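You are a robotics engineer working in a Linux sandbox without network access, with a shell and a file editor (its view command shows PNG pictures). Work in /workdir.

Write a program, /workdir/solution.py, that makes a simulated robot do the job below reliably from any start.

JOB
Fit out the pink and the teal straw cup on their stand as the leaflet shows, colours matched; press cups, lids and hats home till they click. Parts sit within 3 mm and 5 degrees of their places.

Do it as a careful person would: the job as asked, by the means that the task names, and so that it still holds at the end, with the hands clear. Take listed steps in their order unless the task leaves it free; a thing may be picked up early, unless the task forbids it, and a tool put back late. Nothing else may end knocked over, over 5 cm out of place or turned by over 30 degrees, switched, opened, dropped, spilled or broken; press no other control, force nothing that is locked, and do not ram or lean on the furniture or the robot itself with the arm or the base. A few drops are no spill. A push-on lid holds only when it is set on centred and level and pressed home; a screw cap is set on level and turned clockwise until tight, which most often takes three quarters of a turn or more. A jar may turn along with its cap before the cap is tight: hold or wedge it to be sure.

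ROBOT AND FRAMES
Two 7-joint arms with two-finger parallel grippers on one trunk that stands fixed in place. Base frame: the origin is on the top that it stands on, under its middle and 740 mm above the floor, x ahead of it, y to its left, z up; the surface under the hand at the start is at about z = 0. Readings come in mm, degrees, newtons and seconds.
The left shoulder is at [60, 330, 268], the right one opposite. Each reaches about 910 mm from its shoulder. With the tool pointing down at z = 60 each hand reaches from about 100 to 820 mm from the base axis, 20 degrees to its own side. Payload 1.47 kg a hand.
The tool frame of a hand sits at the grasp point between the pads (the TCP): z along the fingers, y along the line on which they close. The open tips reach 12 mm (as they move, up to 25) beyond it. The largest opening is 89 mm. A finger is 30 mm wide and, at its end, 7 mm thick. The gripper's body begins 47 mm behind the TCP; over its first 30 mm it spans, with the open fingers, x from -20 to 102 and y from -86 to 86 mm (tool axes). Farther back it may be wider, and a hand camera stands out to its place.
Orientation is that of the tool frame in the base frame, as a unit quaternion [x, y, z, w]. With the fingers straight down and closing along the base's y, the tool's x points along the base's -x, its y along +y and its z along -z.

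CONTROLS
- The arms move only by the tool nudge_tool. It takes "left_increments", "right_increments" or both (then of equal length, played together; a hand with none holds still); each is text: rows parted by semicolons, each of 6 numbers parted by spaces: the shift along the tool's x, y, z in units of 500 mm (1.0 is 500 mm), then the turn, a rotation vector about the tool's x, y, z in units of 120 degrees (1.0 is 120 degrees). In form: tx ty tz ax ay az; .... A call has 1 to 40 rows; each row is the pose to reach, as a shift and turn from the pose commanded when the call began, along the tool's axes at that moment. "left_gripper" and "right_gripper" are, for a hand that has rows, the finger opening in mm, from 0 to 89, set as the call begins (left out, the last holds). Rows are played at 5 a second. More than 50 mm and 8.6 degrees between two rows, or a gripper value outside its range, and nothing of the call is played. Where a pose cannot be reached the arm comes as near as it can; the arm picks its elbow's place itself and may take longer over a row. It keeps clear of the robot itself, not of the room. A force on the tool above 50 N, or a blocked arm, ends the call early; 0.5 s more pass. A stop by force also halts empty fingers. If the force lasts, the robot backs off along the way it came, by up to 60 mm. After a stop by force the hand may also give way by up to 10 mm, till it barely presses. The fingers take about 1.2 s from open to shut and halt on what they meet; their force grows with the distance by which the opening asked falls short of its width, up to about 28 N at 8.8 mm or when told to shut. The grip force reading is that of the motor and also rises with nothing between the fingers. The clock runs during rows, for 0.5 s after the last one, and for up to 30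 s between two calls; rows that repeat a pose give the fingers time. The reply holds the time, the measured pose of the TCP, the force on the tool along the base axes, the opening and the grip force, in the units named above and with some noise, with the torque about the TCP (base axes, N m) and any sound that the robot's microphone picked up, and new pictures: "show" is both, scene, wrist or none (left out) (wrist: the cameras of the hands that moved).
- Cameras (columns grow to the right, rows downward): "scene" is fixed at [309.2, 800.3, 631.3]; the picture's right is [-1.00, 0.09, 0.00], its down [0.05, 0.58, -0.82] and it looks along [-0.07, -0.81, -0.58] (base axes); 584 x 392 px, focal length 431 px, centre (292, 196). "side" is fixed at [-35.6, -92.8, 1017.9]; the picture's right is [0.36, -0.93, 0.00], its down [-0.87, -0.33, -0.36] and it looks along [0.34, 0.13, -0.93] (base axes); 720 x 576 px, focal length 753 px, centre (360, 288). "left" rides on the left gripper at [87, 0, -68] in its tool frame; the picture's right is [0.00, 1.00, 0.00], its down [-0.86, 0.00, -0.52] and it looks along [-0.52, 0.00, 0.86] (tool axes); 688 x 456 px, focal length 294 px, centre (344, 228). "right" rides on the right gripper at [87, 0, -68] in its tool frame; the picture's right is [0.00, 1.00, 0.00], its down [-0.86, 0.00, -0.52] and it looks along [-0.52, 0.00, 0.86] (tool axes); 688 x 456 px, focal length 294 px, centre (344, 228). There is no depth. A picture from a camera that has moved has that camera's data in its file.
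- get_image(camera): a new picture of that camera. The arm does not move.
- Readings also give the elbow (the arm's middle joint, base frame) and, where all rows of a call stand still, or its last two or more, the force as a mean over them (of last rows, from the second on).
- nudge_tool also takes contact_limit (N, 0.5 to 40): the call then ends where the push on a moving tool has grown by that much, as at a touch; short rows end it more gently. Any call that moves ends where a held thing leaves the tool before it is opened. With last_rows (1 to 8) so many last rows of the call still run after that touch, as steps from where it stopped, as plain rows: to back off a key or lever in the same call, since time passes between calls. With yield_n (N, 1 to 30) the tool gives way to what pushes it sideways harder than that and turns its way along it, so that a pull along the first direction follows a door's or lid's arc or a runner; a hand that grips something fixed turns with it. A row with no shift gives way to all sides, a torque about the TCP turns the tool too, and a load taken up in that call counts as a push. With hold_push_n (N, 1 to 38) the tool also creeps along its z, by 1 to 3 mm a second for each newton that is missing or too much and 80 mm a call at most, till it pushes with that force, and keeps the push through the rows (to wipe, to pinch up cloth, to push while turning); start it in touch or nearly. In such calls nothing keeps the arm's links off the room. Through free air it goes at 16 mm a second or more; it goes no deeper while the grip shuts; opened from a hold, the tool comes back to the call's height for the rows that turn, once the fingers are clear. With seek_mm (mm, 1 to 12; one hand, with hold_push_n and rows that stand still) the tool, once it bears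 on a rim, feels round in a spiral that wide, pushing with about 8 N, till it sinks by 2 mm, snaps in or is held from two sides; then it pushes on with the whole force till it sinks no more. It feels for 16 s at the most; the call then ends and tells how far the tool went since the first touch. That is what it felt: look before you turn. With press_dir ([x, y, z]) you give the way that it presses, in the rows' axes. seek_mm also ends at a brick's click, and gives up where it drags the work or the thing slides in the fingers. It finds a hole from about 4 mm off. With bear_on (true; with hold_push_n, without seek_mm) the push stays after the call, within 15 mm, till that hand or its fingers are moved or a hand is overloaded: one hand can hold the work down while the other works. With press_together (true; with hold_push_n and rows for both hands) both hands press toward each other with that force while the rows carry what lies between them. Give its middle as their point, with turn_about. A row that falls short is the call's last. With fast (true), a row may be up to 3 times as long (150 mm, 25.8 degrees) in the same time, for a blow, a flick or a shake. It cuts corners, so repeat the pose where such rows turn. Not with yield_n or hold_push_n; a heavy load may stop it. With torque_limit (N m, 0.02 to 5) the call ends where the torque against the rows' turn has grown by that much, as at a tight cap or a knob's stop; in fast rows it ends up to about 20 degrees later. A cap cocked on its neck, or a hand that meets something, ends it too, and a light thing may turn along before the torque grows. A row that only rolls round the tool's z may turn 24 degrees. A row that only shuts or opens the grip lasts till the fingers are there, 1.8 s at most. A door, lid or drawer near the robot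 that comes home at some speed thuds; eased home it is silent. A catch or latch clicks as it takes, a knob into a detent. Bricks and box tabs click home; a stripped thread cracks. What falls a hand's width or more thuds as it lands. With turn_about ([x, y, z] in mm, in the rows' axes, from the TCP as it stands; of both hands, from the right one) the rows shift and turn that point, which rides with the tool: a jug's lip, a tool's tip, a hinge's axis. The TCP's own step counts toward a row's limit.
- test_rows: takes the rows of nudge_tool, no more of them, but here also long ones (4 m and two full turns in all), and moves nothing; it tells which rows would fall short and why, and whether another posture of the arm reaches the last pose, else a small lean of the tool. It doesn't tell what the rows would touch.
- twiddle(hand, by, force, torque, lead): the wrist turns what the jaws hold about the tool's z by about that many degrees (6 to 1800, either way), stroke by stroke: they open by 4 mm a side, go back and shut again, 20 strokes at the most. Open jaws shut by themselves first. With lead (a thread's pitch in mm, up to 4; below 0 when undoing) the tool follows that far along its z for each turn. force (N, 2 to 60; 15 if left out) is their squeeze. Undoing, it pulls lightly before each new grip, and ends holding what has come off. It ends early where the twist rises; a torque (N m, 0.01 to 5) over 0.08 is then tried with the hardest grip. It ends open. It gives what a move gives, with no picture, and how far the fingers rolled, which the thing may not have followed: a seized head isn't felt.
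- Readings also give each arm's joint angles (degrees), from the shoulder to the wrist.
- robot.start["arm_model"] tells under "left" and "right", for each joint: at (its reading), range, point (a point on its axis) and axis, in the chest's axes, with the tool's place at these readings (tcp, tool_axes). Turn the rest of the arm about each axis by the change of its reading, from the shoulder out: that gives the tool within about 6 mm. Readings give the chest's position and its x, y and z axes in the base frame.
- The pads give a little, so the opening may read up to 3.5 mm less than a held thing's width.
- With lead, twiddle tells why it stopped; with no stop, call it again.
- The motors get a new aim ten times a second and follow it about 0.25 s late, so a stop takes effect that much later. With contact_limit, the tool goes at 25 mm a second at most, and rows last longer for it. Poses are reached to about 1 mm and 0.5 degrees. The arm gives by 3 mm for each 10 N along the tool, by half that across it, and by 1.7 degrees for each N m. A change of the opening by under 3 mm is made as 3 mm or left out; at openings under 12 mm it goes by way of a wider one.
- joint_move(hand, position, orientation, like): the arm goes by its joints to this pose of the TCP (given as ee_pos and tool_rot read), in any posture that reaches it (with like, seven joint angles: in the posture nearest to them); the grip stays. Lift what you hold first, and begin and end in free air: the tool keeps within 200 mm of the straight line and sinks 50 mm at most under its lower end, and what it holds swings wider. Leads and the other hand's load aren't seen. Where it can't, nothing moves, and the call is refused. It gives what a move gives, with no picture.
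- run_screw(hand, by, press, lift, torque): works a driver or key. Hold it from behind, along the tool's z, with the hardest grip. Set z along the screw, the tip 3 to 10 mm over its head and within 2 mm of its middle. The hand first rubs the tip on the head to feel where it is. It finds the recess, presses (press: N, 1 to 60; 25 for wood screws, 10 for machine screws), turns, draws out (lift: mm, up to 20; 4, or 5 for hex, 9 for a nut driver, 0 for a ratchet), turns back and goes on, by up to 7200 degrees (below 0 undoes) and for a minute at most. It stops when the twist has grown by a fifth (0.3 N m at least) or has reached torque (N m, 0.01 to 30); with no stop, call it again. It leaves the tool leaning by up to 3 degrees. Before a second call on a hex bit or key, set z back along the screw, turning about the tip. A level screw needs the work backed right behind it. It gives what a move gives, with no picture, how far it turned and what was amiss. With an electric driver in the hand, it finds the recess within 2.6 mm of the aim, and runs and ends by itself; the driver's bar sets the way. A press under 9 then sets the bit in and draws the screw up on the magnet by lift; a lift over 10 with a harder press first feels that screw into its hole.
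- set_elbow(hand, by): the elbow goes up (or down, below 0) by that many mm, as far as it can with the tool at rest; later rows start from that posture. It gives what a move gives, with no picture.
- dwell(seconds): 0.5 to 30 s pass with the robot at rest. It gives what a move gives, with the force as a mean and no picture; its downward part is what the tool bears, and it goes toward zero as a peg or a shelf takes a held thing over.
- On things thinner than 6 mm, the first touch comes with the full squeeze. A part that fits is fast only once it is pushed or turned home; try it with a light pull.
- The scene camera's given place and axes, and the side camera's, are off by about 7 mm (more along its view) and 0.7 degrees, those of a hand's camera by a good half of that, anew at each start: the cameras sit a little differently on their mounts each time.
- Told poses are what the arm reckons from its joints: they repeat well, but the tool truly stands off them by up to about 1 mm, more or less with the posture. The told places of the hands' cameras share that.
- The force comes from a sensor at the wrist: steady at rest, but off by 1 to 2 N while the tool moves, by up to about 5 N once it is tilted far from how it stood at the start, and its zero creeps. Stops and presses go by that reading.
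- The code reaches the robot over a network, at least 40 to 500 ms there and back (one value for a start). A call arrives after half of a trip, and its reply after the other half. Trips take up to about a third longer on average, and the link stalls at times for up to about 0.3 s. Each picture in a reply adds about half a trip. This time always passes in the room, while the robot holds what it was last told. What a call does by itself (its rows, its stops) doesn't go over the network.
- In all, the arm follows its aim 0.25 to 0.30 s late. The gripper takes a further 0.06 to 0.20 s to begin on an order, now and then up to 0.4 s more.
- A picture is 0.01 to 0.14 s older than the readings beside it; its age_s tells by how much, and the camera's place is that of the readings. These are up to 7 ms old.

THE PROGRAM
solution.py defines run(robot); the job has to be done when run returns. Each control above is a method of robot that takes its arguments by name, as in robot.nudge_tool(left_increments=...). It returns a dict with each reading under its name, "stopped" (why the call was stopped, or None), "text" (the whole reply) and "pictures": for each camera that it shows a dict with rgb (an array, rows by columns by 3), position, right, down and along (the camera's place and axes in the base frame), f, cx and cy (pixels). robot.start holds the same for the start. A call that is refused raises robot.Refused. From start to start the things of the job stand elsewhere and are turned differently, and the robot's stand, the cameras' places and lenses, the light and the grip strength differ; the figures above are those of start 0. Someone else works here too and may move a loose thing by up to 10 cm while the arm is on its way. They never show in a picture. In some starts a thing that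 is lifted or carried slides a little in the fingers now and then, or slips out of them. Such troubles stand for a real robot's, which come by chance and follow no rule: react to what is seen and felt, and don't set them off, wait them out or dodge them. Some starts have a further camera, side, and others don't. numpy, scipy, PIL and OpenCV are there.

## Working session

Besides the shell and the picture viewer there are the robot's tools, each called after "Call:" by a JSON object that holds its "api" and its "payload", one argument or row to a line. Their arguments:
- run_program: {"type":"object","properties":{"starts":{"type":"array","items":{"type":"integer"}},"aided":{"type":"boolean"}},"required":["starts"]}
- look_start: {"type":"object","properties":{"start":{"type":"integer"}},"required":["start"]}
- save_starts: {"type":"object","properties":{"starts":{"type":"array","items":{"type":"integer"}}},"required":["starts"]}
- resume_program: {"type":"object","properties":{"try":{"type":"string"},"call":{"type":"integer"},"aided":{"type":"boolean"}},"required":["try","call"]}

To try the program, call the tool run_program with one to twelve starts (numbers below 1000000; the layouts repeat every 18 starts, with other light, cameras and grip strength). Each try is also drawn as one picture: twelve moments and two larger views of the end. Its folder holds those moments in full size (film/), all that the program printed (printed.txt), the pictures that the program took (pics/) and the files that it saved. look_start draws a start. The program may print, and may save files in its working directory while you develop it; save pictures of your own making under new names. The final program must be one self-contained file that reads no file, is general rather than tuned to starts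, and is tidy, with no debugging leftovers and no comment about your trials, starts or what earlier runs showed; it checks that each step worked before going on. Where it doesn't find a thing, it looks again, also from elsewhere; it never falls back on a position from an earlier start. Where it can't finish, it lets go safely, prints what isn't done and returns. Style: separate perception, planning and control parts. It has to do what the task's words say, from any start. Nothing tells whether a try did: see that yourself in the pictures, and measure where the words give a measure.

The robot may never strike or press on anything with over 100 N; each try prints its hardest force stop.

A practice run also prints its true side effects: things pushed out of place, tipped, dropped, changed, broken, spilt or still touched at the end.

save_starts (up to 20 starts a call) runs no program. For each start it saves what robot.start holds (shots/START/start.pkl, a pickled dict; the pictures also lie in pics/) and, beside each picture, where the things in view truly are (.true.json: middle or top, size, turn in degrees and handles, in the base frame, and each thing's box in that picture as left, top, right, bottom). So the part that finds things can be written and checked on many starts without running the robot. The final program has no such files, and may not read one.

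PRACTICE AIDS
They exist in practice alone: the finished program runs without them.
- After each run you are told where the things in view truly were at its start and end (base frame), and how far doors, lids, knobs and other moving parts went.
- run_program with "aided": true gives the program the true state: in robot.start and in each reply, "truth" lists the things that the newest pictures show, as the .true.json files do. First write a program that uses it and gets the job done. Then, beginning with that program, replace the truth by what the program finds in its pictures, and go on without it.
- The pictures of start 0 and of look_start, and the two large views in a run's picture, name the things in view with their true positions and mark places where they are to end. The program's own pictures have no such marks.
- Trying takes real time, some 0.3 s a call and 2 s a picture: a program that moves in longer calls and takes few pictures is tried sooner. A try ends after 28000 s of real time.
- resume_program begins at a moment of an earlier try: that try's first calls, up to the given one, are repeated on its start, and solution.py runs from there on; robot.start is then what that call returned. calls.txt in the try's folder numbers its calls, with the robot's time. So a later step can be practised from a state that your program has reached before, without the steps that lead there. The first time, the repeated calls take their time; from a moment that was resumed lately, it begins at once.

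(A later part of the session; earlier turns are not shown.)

```bash
cd /workdir && cat src/50_planning.py src/55_grasps.py
```

```text
# =====================================================================================
# Planning
# =====================================================================================

SWIVELS = (0, 30, 60, -30)
DETOURS = np.array([(0, 0, 50), (0, 0, 110), (0, 0, 180), (-70, 0, 10), (-70, 0, 60), (80, 0, 60)])
JOINT_WEIGHTS = np.array([1.0, 1.0, 0.8, 0.8, 0.5, 0.5, 0.3])


class NoWay(Exception):
    """No safe motion was found for what was asked."""


@dataclass
class Way:
    """A posture up in free air, and the tool pose straight under it."""
    posture: np.ndarray
    tool: np.ndarray


def laden_spheres(opening, load=None):
    """Spheres round a hand and what it holds, in the tool frame."""
    spheres = hand_spheres(opening)
    spheres[-len(PALM_SPHERES):, 3] += 4
    if load is None:
        return spheres
    points = apply(load.grip, load.shape.surface(6.0))
    return np.vstack([spheres, np.c_[points, np.zeros(len(points))]])


def lowest(tools, spheres):
    return (apply(tools, spheres[:, :3])[..., 2] - spheres[:, 3]).min(-1)


def camera_tool(eye, target, roll):
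    """The tool pose that puts the hand's camera at the eye, looking at the target."""
    along = unit(np.subtract(target, eye))
    right = np.cross(along, Z) if along[2] > -0.9 else -Y + along * along[1]
    right = unit(right)
    camera = pose_of(np.array([right, np.cross(along, right), along]).T, eye)
    return camera @ turn(Z, roll) @ inverse(CAMERA_MOUNT)


class Planner:
    """Finds postures and routes that keep one arm, its hand and its load clear."""

    def __init__(self, world, arm, other):
        self.world, self.arm, self.other = world, arm, other
        self.random = np.random.default_rng(0)

    def hand_gaps(self, tools, spheres, skip=()):
        """The least distance from spheres in the tool frame to the things, for each tool pose."""
        return self.world.gaps(apply(tools, spheres[:, :3]), spheres[:, 3], skip).min(-1)

    def arm_gaps(self, postures):
        """The least distance from the arm to the things, the room and the rest of the robot."""
        chain = self.arm.chain
        links = chain.links(postures)
        centres, radii = chain.sphere_centres(links), chain.spheres[:, 3]
        free = chain.owners >= 1
        gaps = self.world.gaps(centres[:, free], radii[free]).min(1)
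        centres = np.hstack([centres, apply(links[:, 7] @ chain.rest_tool, COARSE_HAND[:, :3])])
        radii = np.r_[radii, COARSE_HAND[:, 3]]
        owners = np.r_[chain.owners, np.full(len(COARSE_HAND), 7)]

        def least(moving, others, other_radii):
            apart = centres[:, moving, None] - others[..., None, :, :]
            apart = np.sqrt(np.einsum('...i,...i', apart, apart))
            return (apart - radii[moving, None] - other_radii).min((1, 2))

        fixed = np.vstack([MAST_SPHERES, self.other.room()])
        trunk, forearm = owners <= 3, owners == 4
        return np.min([gaps, least(owners >= 3, fixed[:, :3], fixed[:, 3]) - 10,
                       least(owners >= 6, centres[:, trunk], radii[trunk]),
                       least(owners >= 7, centres[:, forearm], radii[forearm])], axis=0)

    def postures(self, tools, near=None):
        """The best posture for each tool pose, and its cost, infinite where there is none."""
        near = self.arm.posture if near is None else near
        options, valid = self.arm.chain.solutions(tools, SWIVELS)
        costs = np.full(valid.shape, np.inf)
        if valid.any():
            found = options[valid]
            gaps = self.arm_gaps(found)
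            room = np.degrees(self.arm.chain.joint_room(found))
            straight_wrist = np.exp(-(np.degrees(found[:, 5]) / 16) ** 2)
            cost = (6 * np.exp(-gaps / 15) + 6 * np.exp(-room / 8) + 3 * straight_wrist
                    + 0.3 * np.abs(found - near) @ JOINT_WEIGHTS + 0.4 * np.abs(found[:, 4]))
            costs[valid] = np.where(gaps > 12, cost, np.inf)
        rows, best = np.arange(len(tools)), costs.argmin(1)
        return options[rows, best], costs[rows, best]

    def glide(self, posture, *tools):
        """The posture after straight tool moves through these poses, or None if unsafe."""
        chain, passed = self.arm.chain, [posture]
        for goal in tools:
            for tool in line_between(chain.tool(passed[-1])[0], goal, 25.0):
                reached, miss = chain.solve(passed[-1][None], tool[None], 6)
                if miss[0] > 0.5 or np.abs(reached[0] - passed[-1]).max() > np.radians(22):
                    return None
                passed.append(reached[0])
        passed = np.array(passed)
        if chain.joint_room(passed).min() < np.radians(3) or self.arm_gaps(passed).min() < 6:
            return None
        return passed[-1]

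    def above(self, tool, spheres):
        """The pose over this one at which the hand may travel."""
        rise = max(0.0, self.world.safe_height + 25 - lowest(tool, spheres))
        return moved(tool, Z * rise)

    def way_down(self, posture, tools, spheres):
        """The way from the travelling height to the first of these tool poses, or None.
        The posture is that at the last of them."""
        posture = self.glide(posture, *tools[-2::-1])
        if posture is None:
            return None
        rise = self.above(tools[0], spheres)[2, 3] - tools[0][2, 3]
        steps = moved(tools[0], np.outer(np.linspace(0, rise, 9), Z))
        gaps = self.hand_gaps(steps, spheres)
        if gaps.min() < min(gaps[0] - 1, 8):
            return None
        posture = self.glide(posture, steps[-1])
        return None if posture is None else Way(posture, tools[0])

    def viewpoints(self, tools, costs):
        """Yields ways to the best of these tool poses for taking a picture."""
        spheres = laden_spheres(self.arm.opening, self.arm.load)
        costs = np.where(self.hand_gaps(tools, spheres) > 20, costs, np.inf)
        order = np.argsort(costs)[:np.isfinite(costs).sum()]
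        for first in range(0, min(len(order), 240), 60):
            batch = order[first:first + 60]
            postures, efforts = self.postures(tools[batch])
            totals = efforts + costs[batch] + 0.4 * np.abs(postures - self.arm.posture) @ JOINT_WEIGHTS
            for best in np.argsort(totals)[:min(6, np.isfinite(totals).sum())]:
                way = self.way_down(postures[best], [tools[batch[best]]], spheres)
                if way is not None:
                    yield way

    def overhead(self, eye, target):
        rolls = np.arange(-60, 61, 15)
        nearby = [(0, 0, 0), (-25, 0, 0), (25, 0, 0), (0, -30, 0), (0, 30, 0), (0, 0, 40)]
        tools = np.vstack([camera_tool(np.add(eye, off), target, 180 + rolls) for off in nearby])
        return self.viewpoints(tools, np.add.outer(np.linalg.norm(nearby, axis=1) / 15,
                                                  np.abs(rolls) / 50).ravel())

    def sidelong(self, target, other_eye, skip):
        """Ways to look at a point from the side, unlike the view from the other eye."""
        azimuths, rises, distances = np.array(list(product(
            np.radians(np.arange(0, 360, 15)), np.radians([22, 34, 48]), (200, 245, 300)))).T
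        ways = np.c_[np.cos(rises) * np.cos(azimuths), np.cos(rises) * np.sin(azimuths),
                     np.sin(rises)]
        sights = target + ways[:, None] * np.arange(45, 200, 12)[:, None]
        robot = self.other.spheres()
        gaps = np.minimum(self.world.gaps(sights, skip=skip).min(1),
                          (np.linalg.norm(sights[:, :, None] - robot[:, :3], axis=-1)
                           - robot[:, 3]).min((1, 2)))
        costs = 6 * np.exp(-np.maximum(gaps, -10) / 10) + (distances - 200) / 50 + rises
        other_way = unit(other_eye - target)
        costs += 3 * (ways @ other_way) ** 4 + 3 * (unit(ways[:, :2]) @ unit(other_way[:2])) ** 4
        costs += 1.5 * (1 - ways[:, 1] * np.sign(self.arm.chain.points[0, 1]))
        rolls = np.array([0, 180, 135, 225, 90, 270])
        tools = np.vstack([camera_tool(target + way * distance, target, rolls)
                           for way, distance in zip(ways, distances)])
        return self.viewpoints(tools, np.add.outer(costs, [0, 0, 0.3, 0.3, 0.5, 0.5]).ravel())

    def gaps(self, postures):
        tools = self.arm.chain.tool(postures)
        spheres = laden_spheres(self.arm.opening, self.arm.load)
        return np.min([self.arm_gaps(postures), self.hand_gaps(tools, spheres),
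                       lowest(tools, spheres) - self.world.safe_height], axis=0)

    def route(self, goal):
        """Postures to pass through, by joint moves, from the present one to the goal."""
        chain, ends = self.arm.chain, np.array([self.arm.posture, goal])
        end_gaps = self.gaps(ends)
        nodes, needs = list(ends), list(np.minimum(end_gaps - 2, 20))
        direct = np.linspace(*ends, 3)
        offered = np.vstack([chain.solve(direct, moved(chain.tool(direct), detour), 12)[0]
                             for detour in DETOURS])
        seeds, blocked, free = offered, set(), set()
        for spread in (0, 10, 18, 28, 40):
            if spread:
                first, second = seeds[self.random.integers(len(seeds), size=(2, 90))]
                offered = (first + self.random.random((90, 1)) * (second - first)
                           + np.radians(spread) * self.random.normal(size=(90, 7)))
            usable = (chain.joint_room(offered) > np.radians(4)) & (self.gaps(offered) > 20)
            nodes += list(offered[usable][:25])
            needs += [18.0] * (len(nodes) - len(needs))
            path = self.search(np.array(nodes), needs, blocked, free)
            if path is not None:
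                return [stop for a, b in zip(path, path[1:]) for stop in self.split(a, b)]
        raise NoWay('no clear route')

    def search(self, nodes, needs, blocked, free):
        """The shortest clear path from node 0 to node 1; edges are checked when wanted."""
        lengths = np.linalg.norm((nodes[:, None] - nodes) * JOINT_WEIGHTS, axis=-1) + 0.25
        for _ in range(60):
            for a, b in blocked:
                lengths[a, b] = lengths[b, a] = np.inf
            before = csgraph.dijkstra(lengths, indices=1, return_predecessors=True)[1]
            if before[0] < 0:
                return None
            path = [0]
            while path[-1] != 1:
                path.append(before[path[-1]])
            for a, b in zip(path, path[1:]):
                if (a, b) not in free and not self.edge_clear(nodes[[a, b]], needs[a], needs[b]):
                    blocked.add((a, b))
                    break
                free.add((a, b))
            else:
                return nodes[path]
        return None

    def edge_clear(self, ends, need_first, need_last):
        count = int(np.abs(ends[1] - ends[0]) @ (600, 600, 450, 450, 280, 280, 130) / 16) + 3
        travel = np.linspace(0, 1, count)
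        needs = np.min([need_first + 0.6 * np.arange(count), np.full(count, 18.0),
                        need_last + 0.6 * np.arange(count)[::-1]], axis=0)
        postures = ends[0] + travel[:, None] * (ends[1] - ends[0])
        coarse = slice(2, None, 5)
        return ((self.gaps(postures[coarse]) >= needs[coarse]).all()
                and (self.gaps(postures) >= needs).all())

    def split(self, start, end):
        """Cuts a joint move into pieces over which the tool stays near a straight line."""
        places = self.arm.chain.tool(np.linspace(start, end, 9))[:, :3, 3]
        bulge = np.linalg.norm(places - np.linspace(places[0], places[-1], 9), axis=1).max()
        sink = min(places[0, 2], places[-1, 2]) - places[:, 2].min()
        if bulge < 120 and sink < 30:
            return [end]
        middle = (start + end) / 2
        return self.split(start, middle) + self.split(middle, end)



PITCHES = (0, 8, -8, 15, -15, 22, -22, 30, -30, 45, -45, 60, -60, 75, -75, 90, -90, 105, -105)
PAD_HALF_WIDTH, PAD_LENGTH = 14.5, 36.0
STAND_OFF = 45.0      # From where the hand last looks at a part to where it shuts on it.
HOVER = 18.0          # From the mouth of a fit to where a part is lined up with it.
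SLACKS = (3, 7, 12)   # How far over its place a part that does not click may be let go.
RELEASE = 9.0         # How far the fingers open to let go.


@dataclass
class Grasp:
    """How to take a part. hold is the tool's pose in the part's frame."""
    cost: float
    pinch: Pinch
    hold: np.ndarray
    opening: float
    posture: np.ndarray = None
    way: Way = None


@lru_cache(maxsize=None)
def pad_layouts(kind, pinch, pitch):
    """Tool poses, pitched from the part's axis, that lay the pads on a pinch; their costs."""
    tip, span = tip_depth(pinch.width), pinch.top - pinch.bottom
    centres = np.linspace(pinch.bottom, pinch.top, 2 * int(np.ceil(span / 13)) + 1)[1::2]
    offsets = (0, -4, 4, -8, 8, -11, 11) if pitch and not pinch.spread else (0,)
    tools = np.array([shift(z=centre) @ turn(Y, 180 + pitch) @ shift(-aside, 0, depth - tip)
                      for centre in centres for aside in offsets
                      for depth in (1, 2, 3, 4, 5.5, 7.5, 10, 14, 19)])
    lines = np.linspace(Z * pinch.bottom, Z * pinch.top, 41) + X * pinch.spread * np.array([[[-1]], [[1]]])
    x, _, z = np.moveaxis(apply(inverse(tools)[:, None], lines), -1, 0)
    within = np.minimum(PAD_HALF_WIDTH - np.abs(x), np.minimum(tip - z, z - tip + PAD_LENGTH)).min(1)
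    length = (within > 0).mean(1) * span
    costs = 4 * np.maximum(1 - length / min(span, 24), 0) + 4 * np.exp(-within.max(1) / 2.5)
    if kind.name == 'cup' and pitch:
        middle = (lines[0, :, 2] * (within > 0)).sum(1) / np.maximum((within > 0).sum(1), 1)
        costs += np.abs(middle - kind.shape.middle[2]) / 20
    usable = length > 0.4 * min(span, 24)
    return tools[usable], costs[usable] + pinch.cost


def tightness(gaps, least):
    """The cost of coming so near to something."""
    return np.where(gaps > least, 2.5 * np.exp(-np.maximum(gaps - least, 0) / 1.5), np.inf)


def awkwardness(tools):
    """A leaning tool is worse than an upright one, above all with one finger the lower."""
    return (degrees_between(tools[:, :3, 2], -Z) / 70) ** 2 + 6 * tools[:, 2, 1] ** 2


class GraspPlanner:
    """Finds how one arm can take a part and bring it to one of its goals without letting go.
    The part has to come down onto the goal from entry above it."""

    def __init__(self, planner, part, goals, entry):
        self.planner, self.part, self.goals, self.entry = planner, part, goals, entry
        self.kind = KINDS[part.name]
        self.slacks = [slack for slack in SLACKS
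                       if not entry or (slack <= entry / 3 and not self.kind.purchase)]

    def best(self, shunned=()):
        """The best grasp whose ways are free, if possible unlike the shunned ones."""
        best, bound = None, np.inf
        groups = sorted(product(self.kind.pinches, PITCHES),
                        key=lambda group: group[0].cost + abs(group[1]) / 45)
        for pinch, pitch in groups:
            if pinch.cost + abs(pitch) / 45 + 3 > bound:
                break
            for grasp in self.offers(pinch, pitch, shunned)[:5]:
                if grasp.cost < bound and self.find_way(grasp):
                    best, bound = grasp, grasp.cost
        if best is None:
            raise NoWay(f'no way to take the {self.part.name} and bring it there')
        return best

    def offers(self, pinch, pitch, shunned):
        """For each azimuth of a pinch at this pitch the best grasp, the cheapest first."""
        layouts, layout_costs = pad_layouts(self.kind, pinch, pitch)
        frames = shift(pinch.x) @ turn(Z, pinch.azimuths)
        offers, place_costs = [], None
        for frame in frames[(self.part.pose @ frames @ layouts[0])[:, 2, 2] < 0.1]:
            holds = frame @ layouts
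            costs, openings = self.pick_costs(pinch, holds)
            if not np.isfinite(costs).any():
                continue
            if self.kind.period or place_costs is None:
                place_costs = self.place_costs(pinch, holds)[0].min(0)
            costs += layout_costs + place_costs + abs(pitch) / 45
            costs += sum(4 * (np.linalg.norm(holds[0, :3, :3] - other.hold[:3, :3]) < 0.6)
                         for other in shunned)
            best = costs.argmin()
            if np.isfinite(costs[best]):
                offers.append(Grasp(costs[best], pinch, holds[best], openings[best]))
        if offers:
            tools = self.part.pose @ np.array([offer.hold for offer in offers])
            postures, efforts = self.planner.postures(tools)
            for offer, posture, effort in zip(offers, postures, efforts + awkwardness(tools)):
                offer.posture, offer.cost = posture, offer.cost + effort
        return sorted(offers, key=lambda offer: offer.cost)

    def own_gaps(self, holds, spheres):
        """The least distance from spheres on the tool to the part itself."""
        centres = apply(holds, spheres[:, :3])
        distances = self.part.shape.distance(centres.reshape(-1, 3)).reshape(centres.shape[:-1])
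        return (distances - spheres[:, 3]).min(-1)

    def pick_costs(self, pinch, holds):
        """For each hold the cost of reaching it where the part lies, and the opening to use."""
        tools, skip = self.part.pose @ holds, (self.part,)
        palm = np.vstack([PALM_SPHERES, (0, 0, -52, 5)])
        costs = np.where(self.own_gaps(holds, palm) > 8, 0.0, np.inf)
        costs += tightness(self.planner.hand_gaps(tools, laden_spheres(pinch.width), skip), 0.6)
        usable = np.flatnonzero(np.isfinite(costs))
        options = np.full((3, len(holds)), np.inf)
        openings = np.minimum(pinch.width + np.array([18, 12, 7]), FULL_OPENING)
        for option, opening, narrowness in zip(options, openings, (0, 0.4, 1.5)):
            if len(usable):
                spheres = np.vstack([carried(shift(z=-back), laden_spheres(opening))
                                     for back in (0, STAND_OFF)])
                gaps = np.minimum(self.planner.hand_gaps(tools[usable], spheres, skip),
                                  self.own_gaps(holds[usable], spheres))
                option[usable] = narrowness + tightness(gaps, 1.5)
        return costs + options.min(0), openings[options.argmin(0)]

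    def place_costs(self, pinch, holds, least=1.0):
        """The cost of letting go at each goal with each hold, and a posture for each goal."""
        tools = self.goals[:, None] @ holds
        spheres = np.vstack([laden_spheres(pinch.width + wider) for wider in (0, RELEASE)])
        own_gaps = self.own_gaps(holds, laden_spheres(pinch.width + RELEASE))
        costs = np.inf
        for slack in (0, *self.slacks):
            gaps = self.planner.hand_gaps(moved(tools, Z * slack), spheres, (self.part,))
            costs = np.minimum(costs, 0.6 * slack + tightness(np.minimum(gaps, own_gaps), least))
            if np.isfinite(costs).all():
                break
        postures = np.zeros((len(self.goals), 7))
        usable = np.flatnonzero(np.isfinite(costs).any(1))
        if len(usable):
            samples = tools[usable, costs[usable].argmin(1)]
            postures[usable], efforts = self.planner.postures(samples)
            costs[usable] += (efforts + awkwardness(samples))[:, None]
        return costs, postures

    def deliveries(self, pinch, hold, least=1.0):
        """Yields ways down to over a goal with the part in this hold, the best first."""
        laden = laden_spheres(pinch.width, replace(self.part, grip=inverse(hold)))
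        costs, postures = self.place_costs(pinch, hold[None], least)
        for goal in np.argsort(costs[:, 0])[:min(6, np.isfinite(costs).sum())]:
            last = self.goals[goal] @ hold
            way = self.planner.way_down(postures[goal],
                                        [moved(last, Z * (self.entry + HOVER)), last], laden)
            if way is not None:
                yield way

    def find_way(self, grasp):
        """Whether the arm can come to the part, lift it, and come down with it at a goal."""
        planner, tool = self.planner, self.part.pose @ grasp.hold
        grasp.way = planner.way_down(grasp.posture, [tool @ shift(z=-STAND_OFF), tool],
                                     laden_spheres(grasp.opening))
        if grasp.way is None:
            return False
        laden = laden_spheres(grasp.pinch.width, replace(self.part, grip=inverse(grasp.hold)))
        lift = line_between(tool, planner.above(tool, laden), 12.0)
        gaps = planner.hand_gaps(np.array([tool, *lift]), laden, (self.part,))
        return (gaps.min() > min(gaps[0], 0) - 2
                and planner.glide(grasp.posture, lift[-1]) is not None
                and any(self.deliveries(grasp.pinch, grasp.hold)))


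def turns_of(kind, pose):
    """The poses in which a part looks as it does in this one."""
    return pose @ turn(Z, np.arange(0, 360, kind.period or 15))


def place_of(kind, colour, stack):
    """Where a part belongs, going by where its mate is now."""
    stand, mate = stack['stand'].pose, stack[kind.mate].pose
    if kind.mate == 'stand':
        return stand @ shift(SEAT_OFFSETS[colour], 0, STAND_TOP + kind.seat)
    place = mate @ shift(z=kind.seat - KINDS[kind.mate].seat)
    if kind.name == 'charm':
        top = mate @ shift(z=STRAW.high[2])
        place = shift(*(top[:2, 3] + place[:2, 3]) / 2, place[2, 3])
    return place @ turn(Z, heading(stand) - heading(place))


def nearest_turn(kind, place, pose):
    """Of the poses that are as good as place, the one that is turned least from pose."""
    yaw = heading(inverse(place) @ pose)
    return place @ turn(Z, yaw - (wrapped(yaw, kind.period) if kind.period else 0))


def free_spot(world, part, side):
    """The middle of a flat and empty patch of the table or a board, on an arm's side."""
    cell = 5.0
    x, y = np.meshgrid(np.arange(130, 520, cell), np.arange(-520, 520, cell), indexing='ij')
    heights = np.array([4, 11, 16, 22, 40, 55, 90])
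    points = np.stack(np.broadcast_arrays(x[..., None], y[..., None], heights), -1)
    filled = world.gaps(points, skip=(part,)) < 2.5
    clear = ~filled[..., 1:].any(-1)
    room = cell * sum(ndimage.distance_transform_edt(np.pad(clear & level, 1))[1:-1, 1:-1]
                      for level in (filled[..., 0], ~filled[..., 0]))
    merit = (np.minimum(room, part.shape.reach + 45)
             - 0.08 * np.hypot(x - 340, y - (250 if side == 'left' else -220)))
    best = np.unravel_index(merit.argmax(), merit.shape)
    return x[best], y[best], BOARD_TOP * filled[best][0]


def resting_places(world, part, side):
    """Yields sets of poses in which a part can be put down for a while, the handiest first."""
    kind = KINDS[part.name]
    if part.name == 'handles':
        for board in world.named('board'):
            if board.colour == part.colour:
                yield board.pose @ shift(*board.shape.solids[1].centre[:2], 12) @ turn(
                    Z, np.arange(0, 360, 15))
        return
    spot = shift(*free_spot(world, part, side))
    for tilt in {'cup': (0, 90), 'straw': (90,), 'hat': (0, 106)}.get(part.name, (0,)):
        poses = spot @ rest_poses(kind, tilt, 0.0)
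        yield poses if tilt else turns_of(kind, poses[0])
```

```bash
cd /workdir && cat src/60_control.py src/70_work.py
```

```text
# =====================================================================================
# Control
# =====================================================================================

class Mishap(Exception):
    """Something did not go as planned; the step is to be looked at and tried again."""


class Arm:
    """One arm with its hand and its camera. aim is the commanded pose, pose the measured."""

    def __init__(self, robot, side):
        self.robot, self.side = robot, side
        self.chain = Chain(robot.start['arm_model'][side], robot.start['chest position'], side)
        self.lens = Lens()
        self.load, self.clicked = None, False
        self.stroke = (0.0,)    # The shifts along z for which room is to be kept.
        self.read(robot.start)
        self.aim, self.opening = self.pose, self.width

    def read(self, reply):
        def value(name):
            return np.array(reply[f'{self.side}_{name}'], float)

        self.pose = pose_of(Rotation.from_quat(value('tool_rot')).as_matrix(), value('ee_pos'))
        self.posture = np.radians(value('joint angles'))
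        self.force, self.width = value('contact_force'), float(value('gripper_width'))
        self.reply = reply
        if 'commanded pose is now the measured one' in reply['text']:
            self.aim = self.pose
        self.clicked |= any(line.startswith('heard') and ('snap' in line or 'click' in line)
                            for line in reply['text'].splitlines())
        if self.load is not None:
            self.load.pose = self.pose @ self.load.grip
        return reply

    def link_spheres(self):
        centres = self.chain.sphere_centres(self.chain.links(self.posture))[0]
        return np.c_[centres, self.chain.spheres[:, 3]]

    def spheres(self):
        return np.vstack([self.link_spheres(), carried(self.pose, hand_spheres(self.width))])

    def room(self):
        """Spheres that the other arm has to keep clear of."""
        hand = COARSE_HAND
        if self.load is not None:
            hand = np.vstack([hand, (*apply(self.load.grip, [self.load.shape.middle])[0], 40)])
        links = self.link_spheres()
        moving = np.vstack([links[self.chain.owners >= 5], carried(self.pose, hand)])
        return np.vstack([links] + [carried(shift(z=rise), moving) for rise in self.stroke])

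    def play(self, poses, opening=None, **options):
        """One nudge through the given tool poses."""
        steps = inverse(self.aim) @ np.array(poses)
        rows = np.c_[steps[:, :3, 3] / 500,
                     Rotation.from_matrix(steps[:, :3, :3]).as_rotvec(degrees=True) / 120]
        options[f'{self.side}_increments'] = ';'.join(
            ' '.join(f'{number:.6f}' for number in row) for row in rows)
        if opening is not None:
            options[f'{self.side}_gripper'] = self.opening = float(opening)
        reply = self.robot.nudge_tool(**options)
        path, self.aim = [self.aim, *poses], poses[-1]
        self.read(reply)
        if 'as far along as the tool got' in reply['text']:
            self.aim = nearest_on(path, self.pose)
        return reply

    def move(self, goal, step, **options):
        """A straight move; why it ended early, or None. Empty fingers that come away from
        something which they touched go on."""
        for _ in range(12):
            poses = line_between(self.aim, goal, step)
            stopped = self.play(poses[:40], **options)['stopped']
            if stopped and 'left the tool' in stopped:
                if self.load is not None:
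                    raise Mishap(f'the {self.load.name} slipped out of the fingers')
            elif stopped or len(poses) <= 40:
                return stopped
        raise Mishap(f'the {self.side} arm does not get on')

    def glide(self, goal, step=30.0, opening=None):
        """A straight move through free air."""
        stopped = self.move(goal, step, opening=opening)
        if stopped:
            raise Mishap(f'the {self.side} arm was stopped: {stopped}')

    def feel(self, goal, limit, step=5.0):
        """A slow straight move that ends at a touch; whether it did."""
        return bool(self.move(goal, step, contact_limit=limit))

    def swing(self, posture, halvings=2):
        """A joint move to a posture, made in two halves if it is refused as a whole."""
        tool = self.chain.tool(posture)[0]
        try:
            reply = self.robot.joint_move(
                hand=self.side, position=tool[:3, 3].tolist(),
                orientation=Rotation.from_matrix(tool[:3, :3]).as_quat().tolist(),
                like=np.degrees(posture).tolist())
        except self.robot.Refused as refusal:
            if not halvings:
                raise Mishap(f'the {self.side} arm refused a move: {refusal}') from refusal
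            self.swing((self.posture + posture) / 2, halvings - 1)
            self.swing(posture, halvings - 1)
            return
        self.aim = tool
        if self.read(reply)['stopped']:
            raise Mishap(f'the {self.side} arm was stopped: {reply["stopped"]}')

    def set_fingers(self, opening):
        self.play([self.aim] * 2, opening)

    def wait(self, seconds=0.5):
        return self.read(self.robot.dwell(seconds=seconds))

    def view(self, picture, other):
        screens = np.vstack([carried(self.pose, finger_spheres(self.width)), other.spheres()])
        return View(picture, self.lens, self.pose, screens)

    def look(self, other):
        """Lets the arms come to rest and takes a picture with this hand's camera."""
        other.read(self.wait())
        return self.view(self.robot.get_image(camera=self.side)['pictures'][self.side], other)


SURVEY_HEIGHT = 380.0
TOUCH = 4.0           # The force that counts as a touch.
GRIPPED_PUSH = 10.0   # What the pads can push with before a part slides through them.
GIVE = 0.7            # About how far arm and fingers give for each newton, at the most.


class Worker:
    """Moves one arm safely about the world, to look, to take parts and to fit them."""

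    def __init__(self, world, arm, other):
        self.world, self.arm, self.other = world, arm, other
        self.planner = Planner(world, arm, other)
        self.parked, self.pinch = False, None

    def look(self):
        view = self.arm.look(self.other)
        note_view(self, view)  #DEV
        return view

    def rise(self):
        arm = self.arm
        high = self.planner.above(arm.aim, laden_spheres(arm.opening, arm.load))
        if high[2, 3] > arm.aim[2, 3] + 2:
            arm.glide(high)

    def travel(self, ways):
        """To the upper end of the first of the ways to which there is a route; that way."""
        self.parked = False
        self.rise()
        for way in islice(ways, 5):
            try:
                route = self.planner.route(way.posture)
            except NoWay:
                continue
            for posture in route:
                self.arm.swing(posture)
            return way
        raise NoWay(f'the {self.arm.side} arm finds no clear route')

    def descend(self, way, opening=None):
        if opening is not None or self.arm.aim[2, 3] > way.tool[2, 3] + 2:
            self.arm.glide(way.tool, opening=opening)

    def go(self, ways):
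        self.descend(self.travel(ways))

    def look_down(self, x, y):
        self.go(self.planner.overhead((x, y, SURVEY_HEIGHT), (0.6 * x + 132, y, 0)))
        return self.look()

    def park(self):
        if not self.parked:
            y = 380 if self.arm.side == 'left' else -330
            self.go(self.planner.overhead((330, y, SURVEY_HEIGHT + 20), (330, y, 0)))
            self.parked = True

    def open_up(self):
        """Opens an empty hand, up in free air."""
        if self.arm.load is None and self.arm.opening < FULL_OPENING - 3:
            self.rise()
            self.arm.set_fingers(FULL_OPENING)

    def seize(self, part, grasp):
        """From the stand-off: round the part, shut on it and lift it."""
        arm, tool = self.arm, part.pose @ grasp.hold
        stand_off = tool @ shift(z=-STAND_OFF)
        arm.glide(tool @ shift(z=5 - STAND_OFF))
        if arm.feel(tool, TOUCH + 1):
            short = np.linalg.norm(arm.pose[:3, 3] - tool[:3, 3])
            if short > 2.5:
                arm.glide(stand_off, 10)
                raise Mishap(f'the fingers met something {short:.0f} mm short of the {part.name}')
            arm.glide(arm.aim @ shift(z=-1))
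        arm.wait()
        grip, self.pinch = inverse(arm.pose) @ part.pose, grasp.pinch
        arm.set_fingers(max(grasp.pinch.width - 10, 0))
        arm.wait()
        if not self.holds():
            width = arm.width
            arm.set_fingers(grasp.opening)
            arm.glide(stand_off, 10)
            raise Mishap(f'the fingers shut to {width:.0f} mm on the {part.name}')
        arm.load, part.grip = part, grip
        if arm.feel(moved(arm.aim, Z * 50), 14):
            self.let_go()
            raise Mishap(f'the {part.name} does not come free')

    def holds(self):
        return -5.5 < self.arm.width - self.pinch.width < 2.5

    def check_load(self):
        if not self.holds():
            raise Mishap(f'the {self.arm.load.name} slipped out of the fingers')

    def height_over(self, goal):
        return (inverse(goal) @ self.arm.load.pose)[2, 3]

    def tool_for(self, goal, height):
        """The tool pose that has the load at this height over the goal."""
        return goal @ shift(z=height) @ inverse(self.arm.load.grip)

    def lower(self, goal, entry):
        """Lowers the load onto the goal till it touches; the height that is left."""
        self.arm.glide(self.tool_for(goal, entry + 5), 8)
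        self.arm.wait()
        self.arm.feel(self.tool_for(goal, -6), TOUCH, 4)
        note('felt', round(self.height_over(goal), 1))  #DEV
        return self.height_over(goal)

    def ease(self):
        """Takes the push off the tool without moving it."""
        self.arm.wait()
        self.arm.glide(moved(self.arm.aim, Z * (self.arm.pose - self.arm.aim)[2, 3]))

    def push(self, goal):
        """Pushes the load on as hard as the pads allow; the height that is left."""
        self.arm.feel(self.tool_for(goal, -GIVE * GRIPPED_PUSH), GRIPPED_PUSH, 2)
        self.ease()
        note('pushed', round(self.height_over(goal), 1), self.arm.clicked)  #DEV
        return self.height_over(goal)

    def insert(self, kind, goal, feel_round):
        """Brings the lined-up load into its fit; whether it went in. Where it stops on the
        rim, it is tried a little to each side if so asked, and else drawn back."""
        offsets = [(0, 0)]
        if feel_round:
            offsets += [radius * np.array([np.cos(angle), np.sin(angle)])
                        for radius in (1.1, 2.2) for angle in np.arange(6) * np.pi / 3 + radius]
        for offset in offsets:
            aside = goal @ shift(*offset)
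            height = self.lower(aside, kind.entry)
            if height < kind.entry - 3 and (height > 3 or kind.purchase):
                height = self.push(aside)
            if height < min(kind.entry / 2, 15):
                return True
            self.arm.glide(self.tool_for(aside, kind.entry + 5), 8)
        self.arm.glide(self.tool_for(goal, kind.entry + HOVER), 8)
        return False

    def let_go(self):
        """Opens the fingers a little and draws them straight up."""
        arm = self.arm
        arm.set_fingers(self.pinch.width + RELEASE)
        arm.load.grip, arm.load = None, None
        arm.glide(moved(arm.aim, Z * 50), 12)

    def press(self, part, force):
        """Presses a fitted part down with the finger tips."""
        arm, purchase = self.arm, KINDS[part.name].purchase
        opening = purchase.opening + 14 * purchase.grips
        self.rise()
        arm.set_fingers(opening)
        seat = part.pose @ shift(z=purchase.height + tip_depth(purchase.opening))
        back = part.shape.high[2] - purchase.height + 27
        tools = seat @ turn(Z, np.arange(0, 360, 15)) @ turn(Y, 180) @ shift(z=-back)
        self.go(self.planner.viewpoints(tools, np.zeros(len(tools))))
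        clear = arm.aim
        touched = arm.feel(clear @ shift(z=back + 7 * (not purchase.grips)), TOUCH)
        height = (inverse(seat) @ arm.pose)[2, 3]
        note('touch', touched, round(height, 1))  #DEV
        if purchase.grips and height < 5:
            arm.set_fingers(purchase.opening - 10)
            touched = abs(arm.width - purchase.opening) < 4
        if touched and height < 5:
            arm.feel(arm.aim @ shift(z=GIVE * force), force, 2)
            note('pressed', round((inverse(seat) @ arm.pose)[2, 3], 1), arm.force, arm.width, arm.clicked)  #DEV
            self.ease()
        arm.set_fingers(opening)
        arm.glide(clear, 12)
```

```bash
cd /workdir && cat src/80_job.py; cat devlog.py
```

```text
# =====================================================================================
# The job
# =====================================================================================

COLOURS = (PINK, TEAL)
WANTED = [('board', None)] * 2 + [(kind.name, None if kind.name == 'charm' else colour)
                                  for kind in PARTS for colour in COLOURS]
TOURS = (   # Which hand looks down from over which point.
    [('left', 380, 330), ('right', 290, -20), ('right', 400, -140), ('right', 280, -220),
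     ('right', 380, -300), ('left', 280, 430), ('left', 290, 220), ('left', 400, 100)],
    [('right', 420, 30), ('right', 230, -110), ('right', 340, -200), ('right', 250, -340),
     ('right', 430, -350), ('left', 230, 90), ('left', 420, 220), ('left', 240, 330),
     ('left', 400, 470)])
ATTEMPTS = 8
PRESS_FORCES = (26, 33, 38)


class Unfinished(Exception):
    """The job cannot be carried on."""


class Job:
    def __init__(self, robot):
        self.robot, self.world = robot, World()
        left, right = Arm(robot, 'left'), Arm(robot, 'right')
        self.left, self.right = Worker(self.world, left, right), Worker(self.world, right, left)
        self.workers = {'left': self.left, 'right': self.right}
        self.stand, self.stacks = None, {}
        self.tours = cycle(TOURS)

    def helper_of(self, worker):
        return self.right if worker is self.left else self.left

    def holder(self):
        return next((each for each in self.workers.values() if each.arm.load is not None), None)

    def loose(self):
        """The parts that are neither fitted nor held."""
        fitted = [thing for stack in self.stacks.values() for thing in stack.values()]
        return [thing for kind in PARTS for thing in self.world.named(kind.name)
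                if thing not in fitted and thing.grip is None]

    # Finding things

    def tour(self, near=None):
        """Pictures from above: of the whole table, or of the part of it near a point."""
        stops = next(self.tours)
        if near is not None:
            nearest = sorted(stops, key=lambda stop: np.hypot(*(near[:2] - stop[1:])))[:5]
            stops = [stop for stop in stops if stop in nearest]
        views, holder = [], self.holder()
        for side, x, y in stops:
            worker = self.helper_of(holder) if holder else self.workers[side]
            try:
                worker.open_up()
                if self.stand is not None or abs(worker.other.pose[1, 3] - y) < 260:
                    self.helper_of(worker).park()
                views.append(worker.look_down(x, y))
            except NoWay:
                continue
        return views

    def survey(self):
        """Finds the room, the lenses, the stand and the parts."""
        world, links = self.world, self.right.arm.link_spheres()
        world.right_wall = min(world.right_wall, (links[:, 1] - links[:, 3]).min() - 5)
        views = [worker.arm.view(self.robot.start['pictures'][side], worker.other)
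                 for side, worker in self.workers.items()]
        fingers = [calibrate_on_fingers(view) for view in views]
        for _ in TOURS:
            views += self.tour()
            leaflet = find_leaflet(views)
            world.things = [leaflet] if leaflet else []
            central = sorted(views, key=lambda view: abs(view.camera[1, 3]))
            self.stand = find_stand(central[:3], world.things)
            if self.stand is not None:
                break
        else:
            raise Unfinished('the stand was not found')
        calibrate([self.stand], views, fingers)
        world.things.append(self.stand)
        self.stacks = {colour: {'stand': self.stand} for colour in COLOURS}
        found = self.search(views)
        calibrate([self.stand] + found, views, fingers)
        for thing in found + self.search(views):
            steady(thing)
        for _ in TOURS:
            if self.missing():
                self.review()
        world.right_wall = min([world.right_wall]
                               + [board.pose[1, 3] - 300 for board in world.named('board')])
        world.safe_height = 125.0

    def missing(self):
        wanted = list(WANTED)
        for thing in self.world.things:
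            for want in ((thing.name, thing.colour), (thing.name, None)):
                if want in wanted:
                    wanted.remove(want)
                    break
        return wanted

    def search(self, views):
        """Looks in the views for all that the world lacks; what it finds."""
        wanted = self.missing()
        found = find_parts(wanted, views, self.world.things)
        found = [seat_board(thing, found + self.loose()) if thing.name == 'board' else thing
                 for thing in found]
        self.world.things += found
        for thing in found:
            if thing.name == 'straw':
                seat_straw(thing, self.world.named('board'))
        note('search', wanted if len(wanted) < 5 else len(wanted), *(found if len(found) < 5 else [len(found)]))  #DEV
        return found

    def review(self, near=None):
        """Looks the table over and finds again what is no longer where it was."""
        views, things = self.tour(near), self.world.things
        if still_there(self.stand, views, things) is False:
            self.follow_stand(views)
        for part in self.loose():
            if still_there(part, views, things) is False:
                things.remove(part)
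        for thing in self.search(views):
            steady(thing)

    def follow_stand(self, views):
        carried_along = {thing for stack in self.stacks.values() for thing in stack.values()}
        found = find_stand(views, [each for each in self.world.things if each not in carried_along])
        if found is not None:
            still_there(found, views, [])
            motion = found.pose @ inverse(self.stand.pose)
            for thing in carried_along:
                thing.pose = motion @ thing.pose

    def part_for(self, kind, colour):
        """The loose part for a step; of two alike, the one on that colour's side."""
        for _ in range(2 * len(TOURS)):
            parts = [part for part in self.loose()
                     if part.name == kind.name and part.colour in (colour, None)]
            if parts:
                return min(parts, key=lambda part: part.pose[1, 3] * (1 if colour == PINK else -1))
            self.review()
        raise Unfinished(f'the {kind.name} was not found')

    # Taking a part

    def plan_take(self, part, kind, colour, shunned):
        """Which arm takes the part and how, and where it goes first if not to its place."""
        if not kind.period:
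            part.pose = level_y(part.pose)
        nearer = self.left if part.middle[1] > 20 else self.right
        goals = turns_of(kind, place_of(kind, colour, self.stacks[colour]))
        for direct, worker in product((True, False), (nearer, self.helper_of(nearer))):
            if worker is not nearer and abs(part.middle[1]) > 260:
                continue
            self.helper_of(worker).park()
            for each in [goals] if direct else resting_places(self.world, part, worker.arm.side):
                try:
                    planner = GraspPlanner(worker.planner, part, each, kind.entry * direct)
                    return worker, planner.best(shunned), direct
                except NoWay:
                    continue
        raise NoWay(f'no way to take the {kind.name}')

    def take(self, kind, colour, shunned):
        """Takes the part for a step; whether it is held so that it can be fitted."""
        part = self.part_for(kind, colour)
        worker, grasp, direct = self.plan_take(part, kind, colour, shunned)
        note_grasp(part, grasp, direct)  #DEV
        planned = part.pose
        worker.travel([grasp.way])
        views = [worker.look()]
        self.check_round(part, views)
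        worker.descend(grasp.way, grasp.opening)
        worker.arm.set_fingers(grasp.opening)
        views.append(worker.look())
        if not all(still_there(part, each, self.world.things) for each in (views[1:], views)):
            self.review(part.middle)
            raise Mishap(f'the {part.name} is not where it was')
        steady(part)
        change = twist_between(planned @ grasp.hold, part.pose @ grasp.hold)
        if np.linalg.norm(change[:3]) > 5 or np.linalg.norm(change[3:]) > np.radians(8):
            raise Mishap(f'the {part.name} has moved')
        shunned.append(grasp)
        worker.seize(part, grasp)
        return direct

    def check_round(self, part, views):
        """Makes sure that the things near a part are still where the plan has them."""
        for thing in [self.stand] + self.loose():
            if (np.linalg.norm(thing.middle - part.middle) < 220
                    and still_there(thing, views, self.world.things, 0.17) is False):
                self.review(thing.middle)
                raise Mishap(f'the {thing.name} is not where it was')

    def put_down(self, worker):
        """Puts the held part down where it can be taken again."""
        part = worker.arm.load
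        self.helper_of(worker).park()
        worker.rise()
        follow_slide(part, worker.arm.pose, worker.pinch, [worker.look()], self.world.things)
        ways = (way for goals in resting_places(self.world, part, worker.arm.side)
                for way in GraspPlanner(worker.planner, part, goals, 0).deliveries(
                    worker.pinch, inverse(part.grip), -1.0))
        way = worker.travel(ways)
        worker.descend(way)
        worker.check_load()
        worker.arm.feel(moved(way.tool, -Z * (HOVER + 6)), TOUCH, 3)
        worker.let_go()

    # Fitting it

    def deliver(self, worker, kind, colour, feel_round):
        """Brings the held part to its place, fits it and lets go."""
        arm, part, stack = worker.arm, worker.arm.load, self.stacks[colour]
        helper = self.helper_of(worker)
        helper.park()
        goals = turns_of(kind, place_of(kind, colour, stack))
        way = worker.travel(GraspPlanner(worker.planner, part, goals, kind.entry).deliveries(
            worker.pinch, inverse(part.grip), -1.0))
        worker.check_load()
        view, grip = worker.look(), part.grip
        follow_slide(part, arm.pose, worker.pinch, [view], self.world.things)
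        if still_there(replace(self.stand), [view], [each for each in self.world.things
                                                     if each is not self.stand], 0.17) is False:
            self.review(self.stand.middle)
            raise Mishap('the stand is not where it was')
        slid = (way.tool @ grip - way.tool @ part.grip)[2, 3]
        worker.descend(replace(way, tool=moved(way.tool, Z * max(slid, 0))))
        watchers = [worker] + self.post_watch(helper, worker, kind, colour)
        arm.clicked = False
        for last_try in (False, True):
            goal = self.line_up(watchers, kind, colour)
            if worker.insert(kind, goal, last_try):
                break
        else:
            raise Mishap(f'the {kind.name} does not go in')
        worker.let_go()
        part.pose = goal
        self.check_fitted(part, colour, [each.look() for each in watchers], arm.clicked)
        stack[kind.name] = part
        square_up(stack)
        return arm.clicked

    def post_watch(self, helper, worker, kind, colour):
        """Sends the free hand to look at the fit from the side; a list of it, if it gets there."""
        stack = self.stacks[colour]
        mouth = apply(place_of(kind, colour, stack), [Z * (kind.entry + 5)])[0]
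        worker.arm.stroke = (-kind.entry - HOVER, 0, 50, 100)
        try:
            helper.open_up()
            helper.go(helper.planner.sidelong(mouth, (worker.arm.pose @ CAMERA_MOUNT)[:3, 3],
                                              tuple(stack.values())))
            return [helper]
        except NoWay:
            return []
        finally:
            worker.arm.stroke = (0,)

    def line_up(self, watchers, kind, colour):
        """Sees the held part and its mate together and brings it over its goal; that goal."""
        worker, stack = watchers[0], self.stacks[colour]
        arm, part = worker.arm, worker.arm.load
        for _ in range(3):
            views = [each.look() for each in watchers]
            worker.check_load()
            if not see_together(part, arm.pose, worker.pinch, stack, views, self.world.things):
                raise Mishap(f'the {kind.name} and its place are not as expected')
            goal = nearest_turn(kind, place_of(kind, colour, stack), part.pose)
            error = twist_between(part.pose, goal @ shift(z=kind.entry + HOVER))
            if np.linalg.norm(error[:2]) < 4 and np.linalg.norm(error[3:]) < np.radians(3):
                break
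            arm.glide(worker.tool_for(goal, kind.entry + HOVER), 8)
        return goal

    def check_fitted(self, part, colour, views, clicked):
        """Raises a Mishap unless the views show the part at its place. One that has clicked
        only has to be seen there."""
        kind, stack = KINDS[part.name], self.stacks[colour]
        follow_stack(stack, views, self.world.things)
        part.pose = place = nearest_turn(kind, place_of(kind, colour, stack), part.pose)
        mouth = shift(z=kind.entry if kind.name == 'straw' else 0)
        expected = belief(part, 1.5, 2, 0.8, 3 if kind.period else 0.1, pivot=mouth[:3, 3])
        found = fit_widely(expected, [shift(z=3), shift(z=6), *ring_of(2)], views, self.world.things)
        error = twist_between(place @ mouth, part.pose @ mouth)
        note('result', part, _true(part), 'off', _tw(place @ mouth, part.pose @ mouth), found)  #DEV
        if found.refutes(0.15 if clicked else 0.28):
            raise Mishap(f'the {kind.name} is not seen at its place')
        if not clicked and (np.linalg.norm(error[:2]) > 3 or error[2] > 4
                            or np.degrees(np.abs(error[3:]).max()) > 4):
            raise Mishap(f'the {kind.name} does not sit right')

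    def press_home(self, part, force):
        """Presses a fitted part from above; whether it clicked."""
        nearest = min(self.workers.values(),
                      key=lambda each: np.linalg.norm((each.arm.pose[:3, 3] - part.middle)[:2]))
        self.helper_of(nearest).park()
        nearest.arm.clicked = False
        nearest.press(part, force)
        return nearest.arm.clicked

    # The steps

    def step(self, kind, colour):
        """Fits one part, looking and trying again after a mishap."""
        stack, shunned, forces = self.stacks[colour], [], list(PRESS_FORCES)
        home, failed_deliveries = not kind.purchase, 0
        for _ in range(ATTEMPTS):
            try:
                if kind.name not in stack:
                    if self.holder() is None:
                        failed_deliveries = 0 if self.take(kind, colour, shunned) else 2
                    if failed_deliveries >= 2:
                        self.put_down(self.holder())
                        continue
                    failed_deliveries += 1
                    home |= self.deliver(self.holder(), kind, colour, failed_deliveries > 1)
                while not home and forces:
                    home = self.press_home(stack[kind.name], forces.pop(0))
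                if not home:
                    print(f'No click was heard from the {COLOUR_NAMES[colour]} {kind.name}.')
                return
            except (Mishap, NoWay) as trouble:
                note('TROUBLE', repr(trouble))  #DEV
                reason = trouble
                self.recover()
        raise Unfinished(reason if 'reason' in locals() else 'too many tries')

    def recover(self):
        """Takes note of a part that has left the fingers."""
        worker = self.holder()
        if worker is not None:
            worker.arm.wait()
            if not worker.holds():
                self.world.things.remove(worker.arm.load)
                worker.arm.load = None

    def clear_away(self):
        """Puts down what is held and takes the hands away from the work."""
        for worker in sorted(self.workers.values(), key=lambda each: each.arm.load is None):
            try:
                if worker.arm.load is not None:
                    self.put_down(worker)
                worker.park()
            except (Mishap, NoWay) as trouble:
                print(f'While clearing away: {trouble}.')

    def work(self):
        steps = list(product(PARTS, COLOURS))
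        try:
            self.survey()
            while steps:
                self.step(*steps[0])
                steps.pop(0)
        except (Unfinished, Mishap, NoWay) as trouble:
            left = ', '.join(f'{COLOUR_NAMES[colour]} {kind.name}' for kind, colour in steps)
            print(f'Stopped: {trouble}. Not done: {left}.')
        self.clear_away()


def run(robot):
    robot = Recorder(robot)  #DEV
    if guarded(Job(robot).work): return  #DEV
    Job(robot).work()


# ---- dev only
import pickle, time, re
_LOG = {'f': None, 'calls': 0, 'truth': None, 't0': time.process_time(), 'views': []}
def _fmt(a):
    if isinstance(a, Thing):
        return f"<{a.name}{COLOUR_NAMES.get(a.colour,'')[:1]} {a.middle.round(1).tolist()} t{degrees_between(a.pose[:3,2],Z):.1f} h{heading(a.pose):.0f}>"
    if isinstance(a, Fit): return f'[{a.support:.2f}/{a.count}]'
    if isinstance(a, np.ndarray): return str(a.round(2).tolist())
    return str(a)
def note(*a):
    if _LOG['f'] is None: _LOG['f'] = open('dev.txt', 'w')
    print(f"#{_LOG['calls']}", *map(_fmt, a), file=_LOG['f'], flush=True)
def _tw(a, b): return twist_between(a, b) * [1, 1, 1, 57.3, 57.3, 57.3]
def _true(thing):
    key = {'handles': 'ring'}.get(thing.name, thing.name)
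    c = [t for t in _LOG['truth'] or [] if t['name'].split()[-1] == key]
    if not c: return ''
    t = min(c, key=lambda t: np.linalg.norm(t['centre'] - thing.middle))
    return f"true {t['centre']} t{t['tilt']} y{t['yaw']}"
def note_view(worker, view):
    _LOG['views'].append(dict(call=_LOG['calls'], side=worker.arm.side, tool=view.tool, error=view.lens.error, gains=view.lens.gains, screens=view.screens,
        things=[(t.name, t.colour, t.pose, t.grip) for t in worker.world.things], truth=_LOG['truth']))
    pickle.dump(_LOG['views'], open('views.pkl', 'wb'))
def note_grasp(part, g, direct):
    t = part.pose @ g.hold
    note('=== GRASP', part, '' if direct else 'REGRASP', f'cost {g.cost:.1f} w{g.pinch.width} open{g.opening:.0f} lean {degrees_between(t[:3,2],-Z):.0f}/{degrees_between(g.hold[:3,2],-Z):.0f}', 'grip', inverse(g.hold)[:3, 3].round(1), f"cpu {time.process_time()-_LOG['t0']:.0f}")
def note_lineup(part, before, stack, fits):
    m = stack[KINDS[part.name].mate]; note('lineup', part, _true(part), *fits, m, _true(m))
def note_result(part, place, fits):
    note('result', part, _true(part), 'off', (inverse(place) @ part.pose)[:3, 3], *fits)
class Recorder:
    def __init__(s, robot): s.robot = robot; s.start = robot.start; s.Refused = robot.Refused; s.f = open('replies.txt', 'w')
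    def __getattr__(s, name):
        def call(**k):
            try: r = getattr(s.robot, name)(**k)
            except s.Refused as e:
                _LOG['calls'] += 1; note('REFUSED', name, e); raise
            _LOG['calls'] += 1
            if r.get('truth') is not None: _LOG['truth'] = r['truth']
            args = {a: (f'{b.count(";")+1} rows to {[round(float(x)*m,1) for x,m in zip(b.split(";")[-1].split(),(500,)*3+(120,)*3)]}' if 'increments' in a else b) for a, b in k.items() if a not in ('orientation', 'like', 'position')}
            side = k.get('hand') or next((a.split('_')[0] for a in k if 'increments' in a), None) or s.__dict__.get('side'); s.side = side
            extra = [l for l in r['text'].split('\n') if not re.match(r'(time|left|right|chest|truth|head pan)', l)]
            print(f"#{_LOG['calls']}", name, args, *([r['time']] + [r[f'{side}_{n}'] for n in ('ee_pos', 'contact_force', 'ft_torque', 'gripper_width', 'grasp_force')] if side and 'time' in r else []), 'STOP ' + r['stopped'] if r['stopped'] else '', extra if name != 'get_image' else '', file=s.f, flush=True)
            return r
        return call

def guarded(f):
    import traceback
    try: f()
    except Exception as e:
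        note(traceback.format_exc()); print('EXC', repr(e)[:150])
    note('END cpu', round(time.process_time()))
    return True
```

```bash
cd /workdir && ls runs/016_start108 && for s in 108 110; do echo "=== $s"; grep -n REFUSED runs/016_start$s/dev.txt | head -3; done; tail -25 runs/016_start108/calls.txt | cut -c1-400; grep -E '^#5(5[0-9]|6[0-9]) ' runs/016_start108/replies.txt | cut -c1-300
```

```text
calls.txt
dev.txt
film
film.png
pics
printed.txt
replies.txt
solution.py
views.pkl
=== 108
101:#293 REFUSED joint_move it found no way there; nothing moved
102:#295 REFUSED joint_move it found no way there; nothing moved
103:#297 REFUSED joint_move it found no way there; nothing moved
=== 110
56:#141 REFUSED joint_move it found no way there; nothing moved
57:#144 REFUSED joint_move it found no way there; nothing moved
73:#200 REFUSED joint_move it found no way there; nothing moved
518 935.9 s dwell
519 936.0 s get_image
520 945.6 s nudge_tool
521 946.8 s dwell
522 953.9 s nudge_tool
523 955.2 s nudge_tool
524 956.9 s nudge_tool
525 958.0 s dwell
526 958.1 s get_image
527 959.3 s dwell
528 959.5 s get_image
529 964.5 s joint_move
530 983.8 s nudge_tool
531 985.0 s joint_move
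532 986.7 s joint_move
533 988.5 s joint_move
534 990.7 s joint_move
535 992.4 s joint_move
536 993.8 s joint_move
537 1013.9 s joint_move
538 1015.0 s joint_move
539 1033.9 s joint_move
540 1034.9 s joint_move
541 1124.7 s joint_move
542 1127.6 s joint_move
#550 joint_move {'hand': 'right'} 993.8 [227.7, -126.0, 186.4] [-0.6, 0.5, 0.0] [-0.1, -0.05, -0.02] 88.8 0.1  []
#553 joint_move {'hand': 'right'} 1013.9 [199.9, -175.2, 173.5] [-0.7, 0.8, 0.1] [-0.14, -0.07, 0.0] 88.8 0.2  []
#555 joint_move {'hand': 'right'} 1015.0 [188.8, -201.8, 171.2] [-0.7, 0.2, -0.4] [-0.05, -0.09, 0.01] 88.8 0.1  []
#558 joint_move {'hand': 'right'} 1033.9 [183.4, -215.4, 171.0] [-1.0, 0.3, -0.1] [-0.06, -0.13, 0.02] 88.8 0.2  []
#560 joint_move {'hand': 'right'} 1034.9 [180.7, -222.2, 171.0] [-0.9, 0.6, -0.1] [-0.11, -0.11, 0.02] 88.8 0.0  []
```

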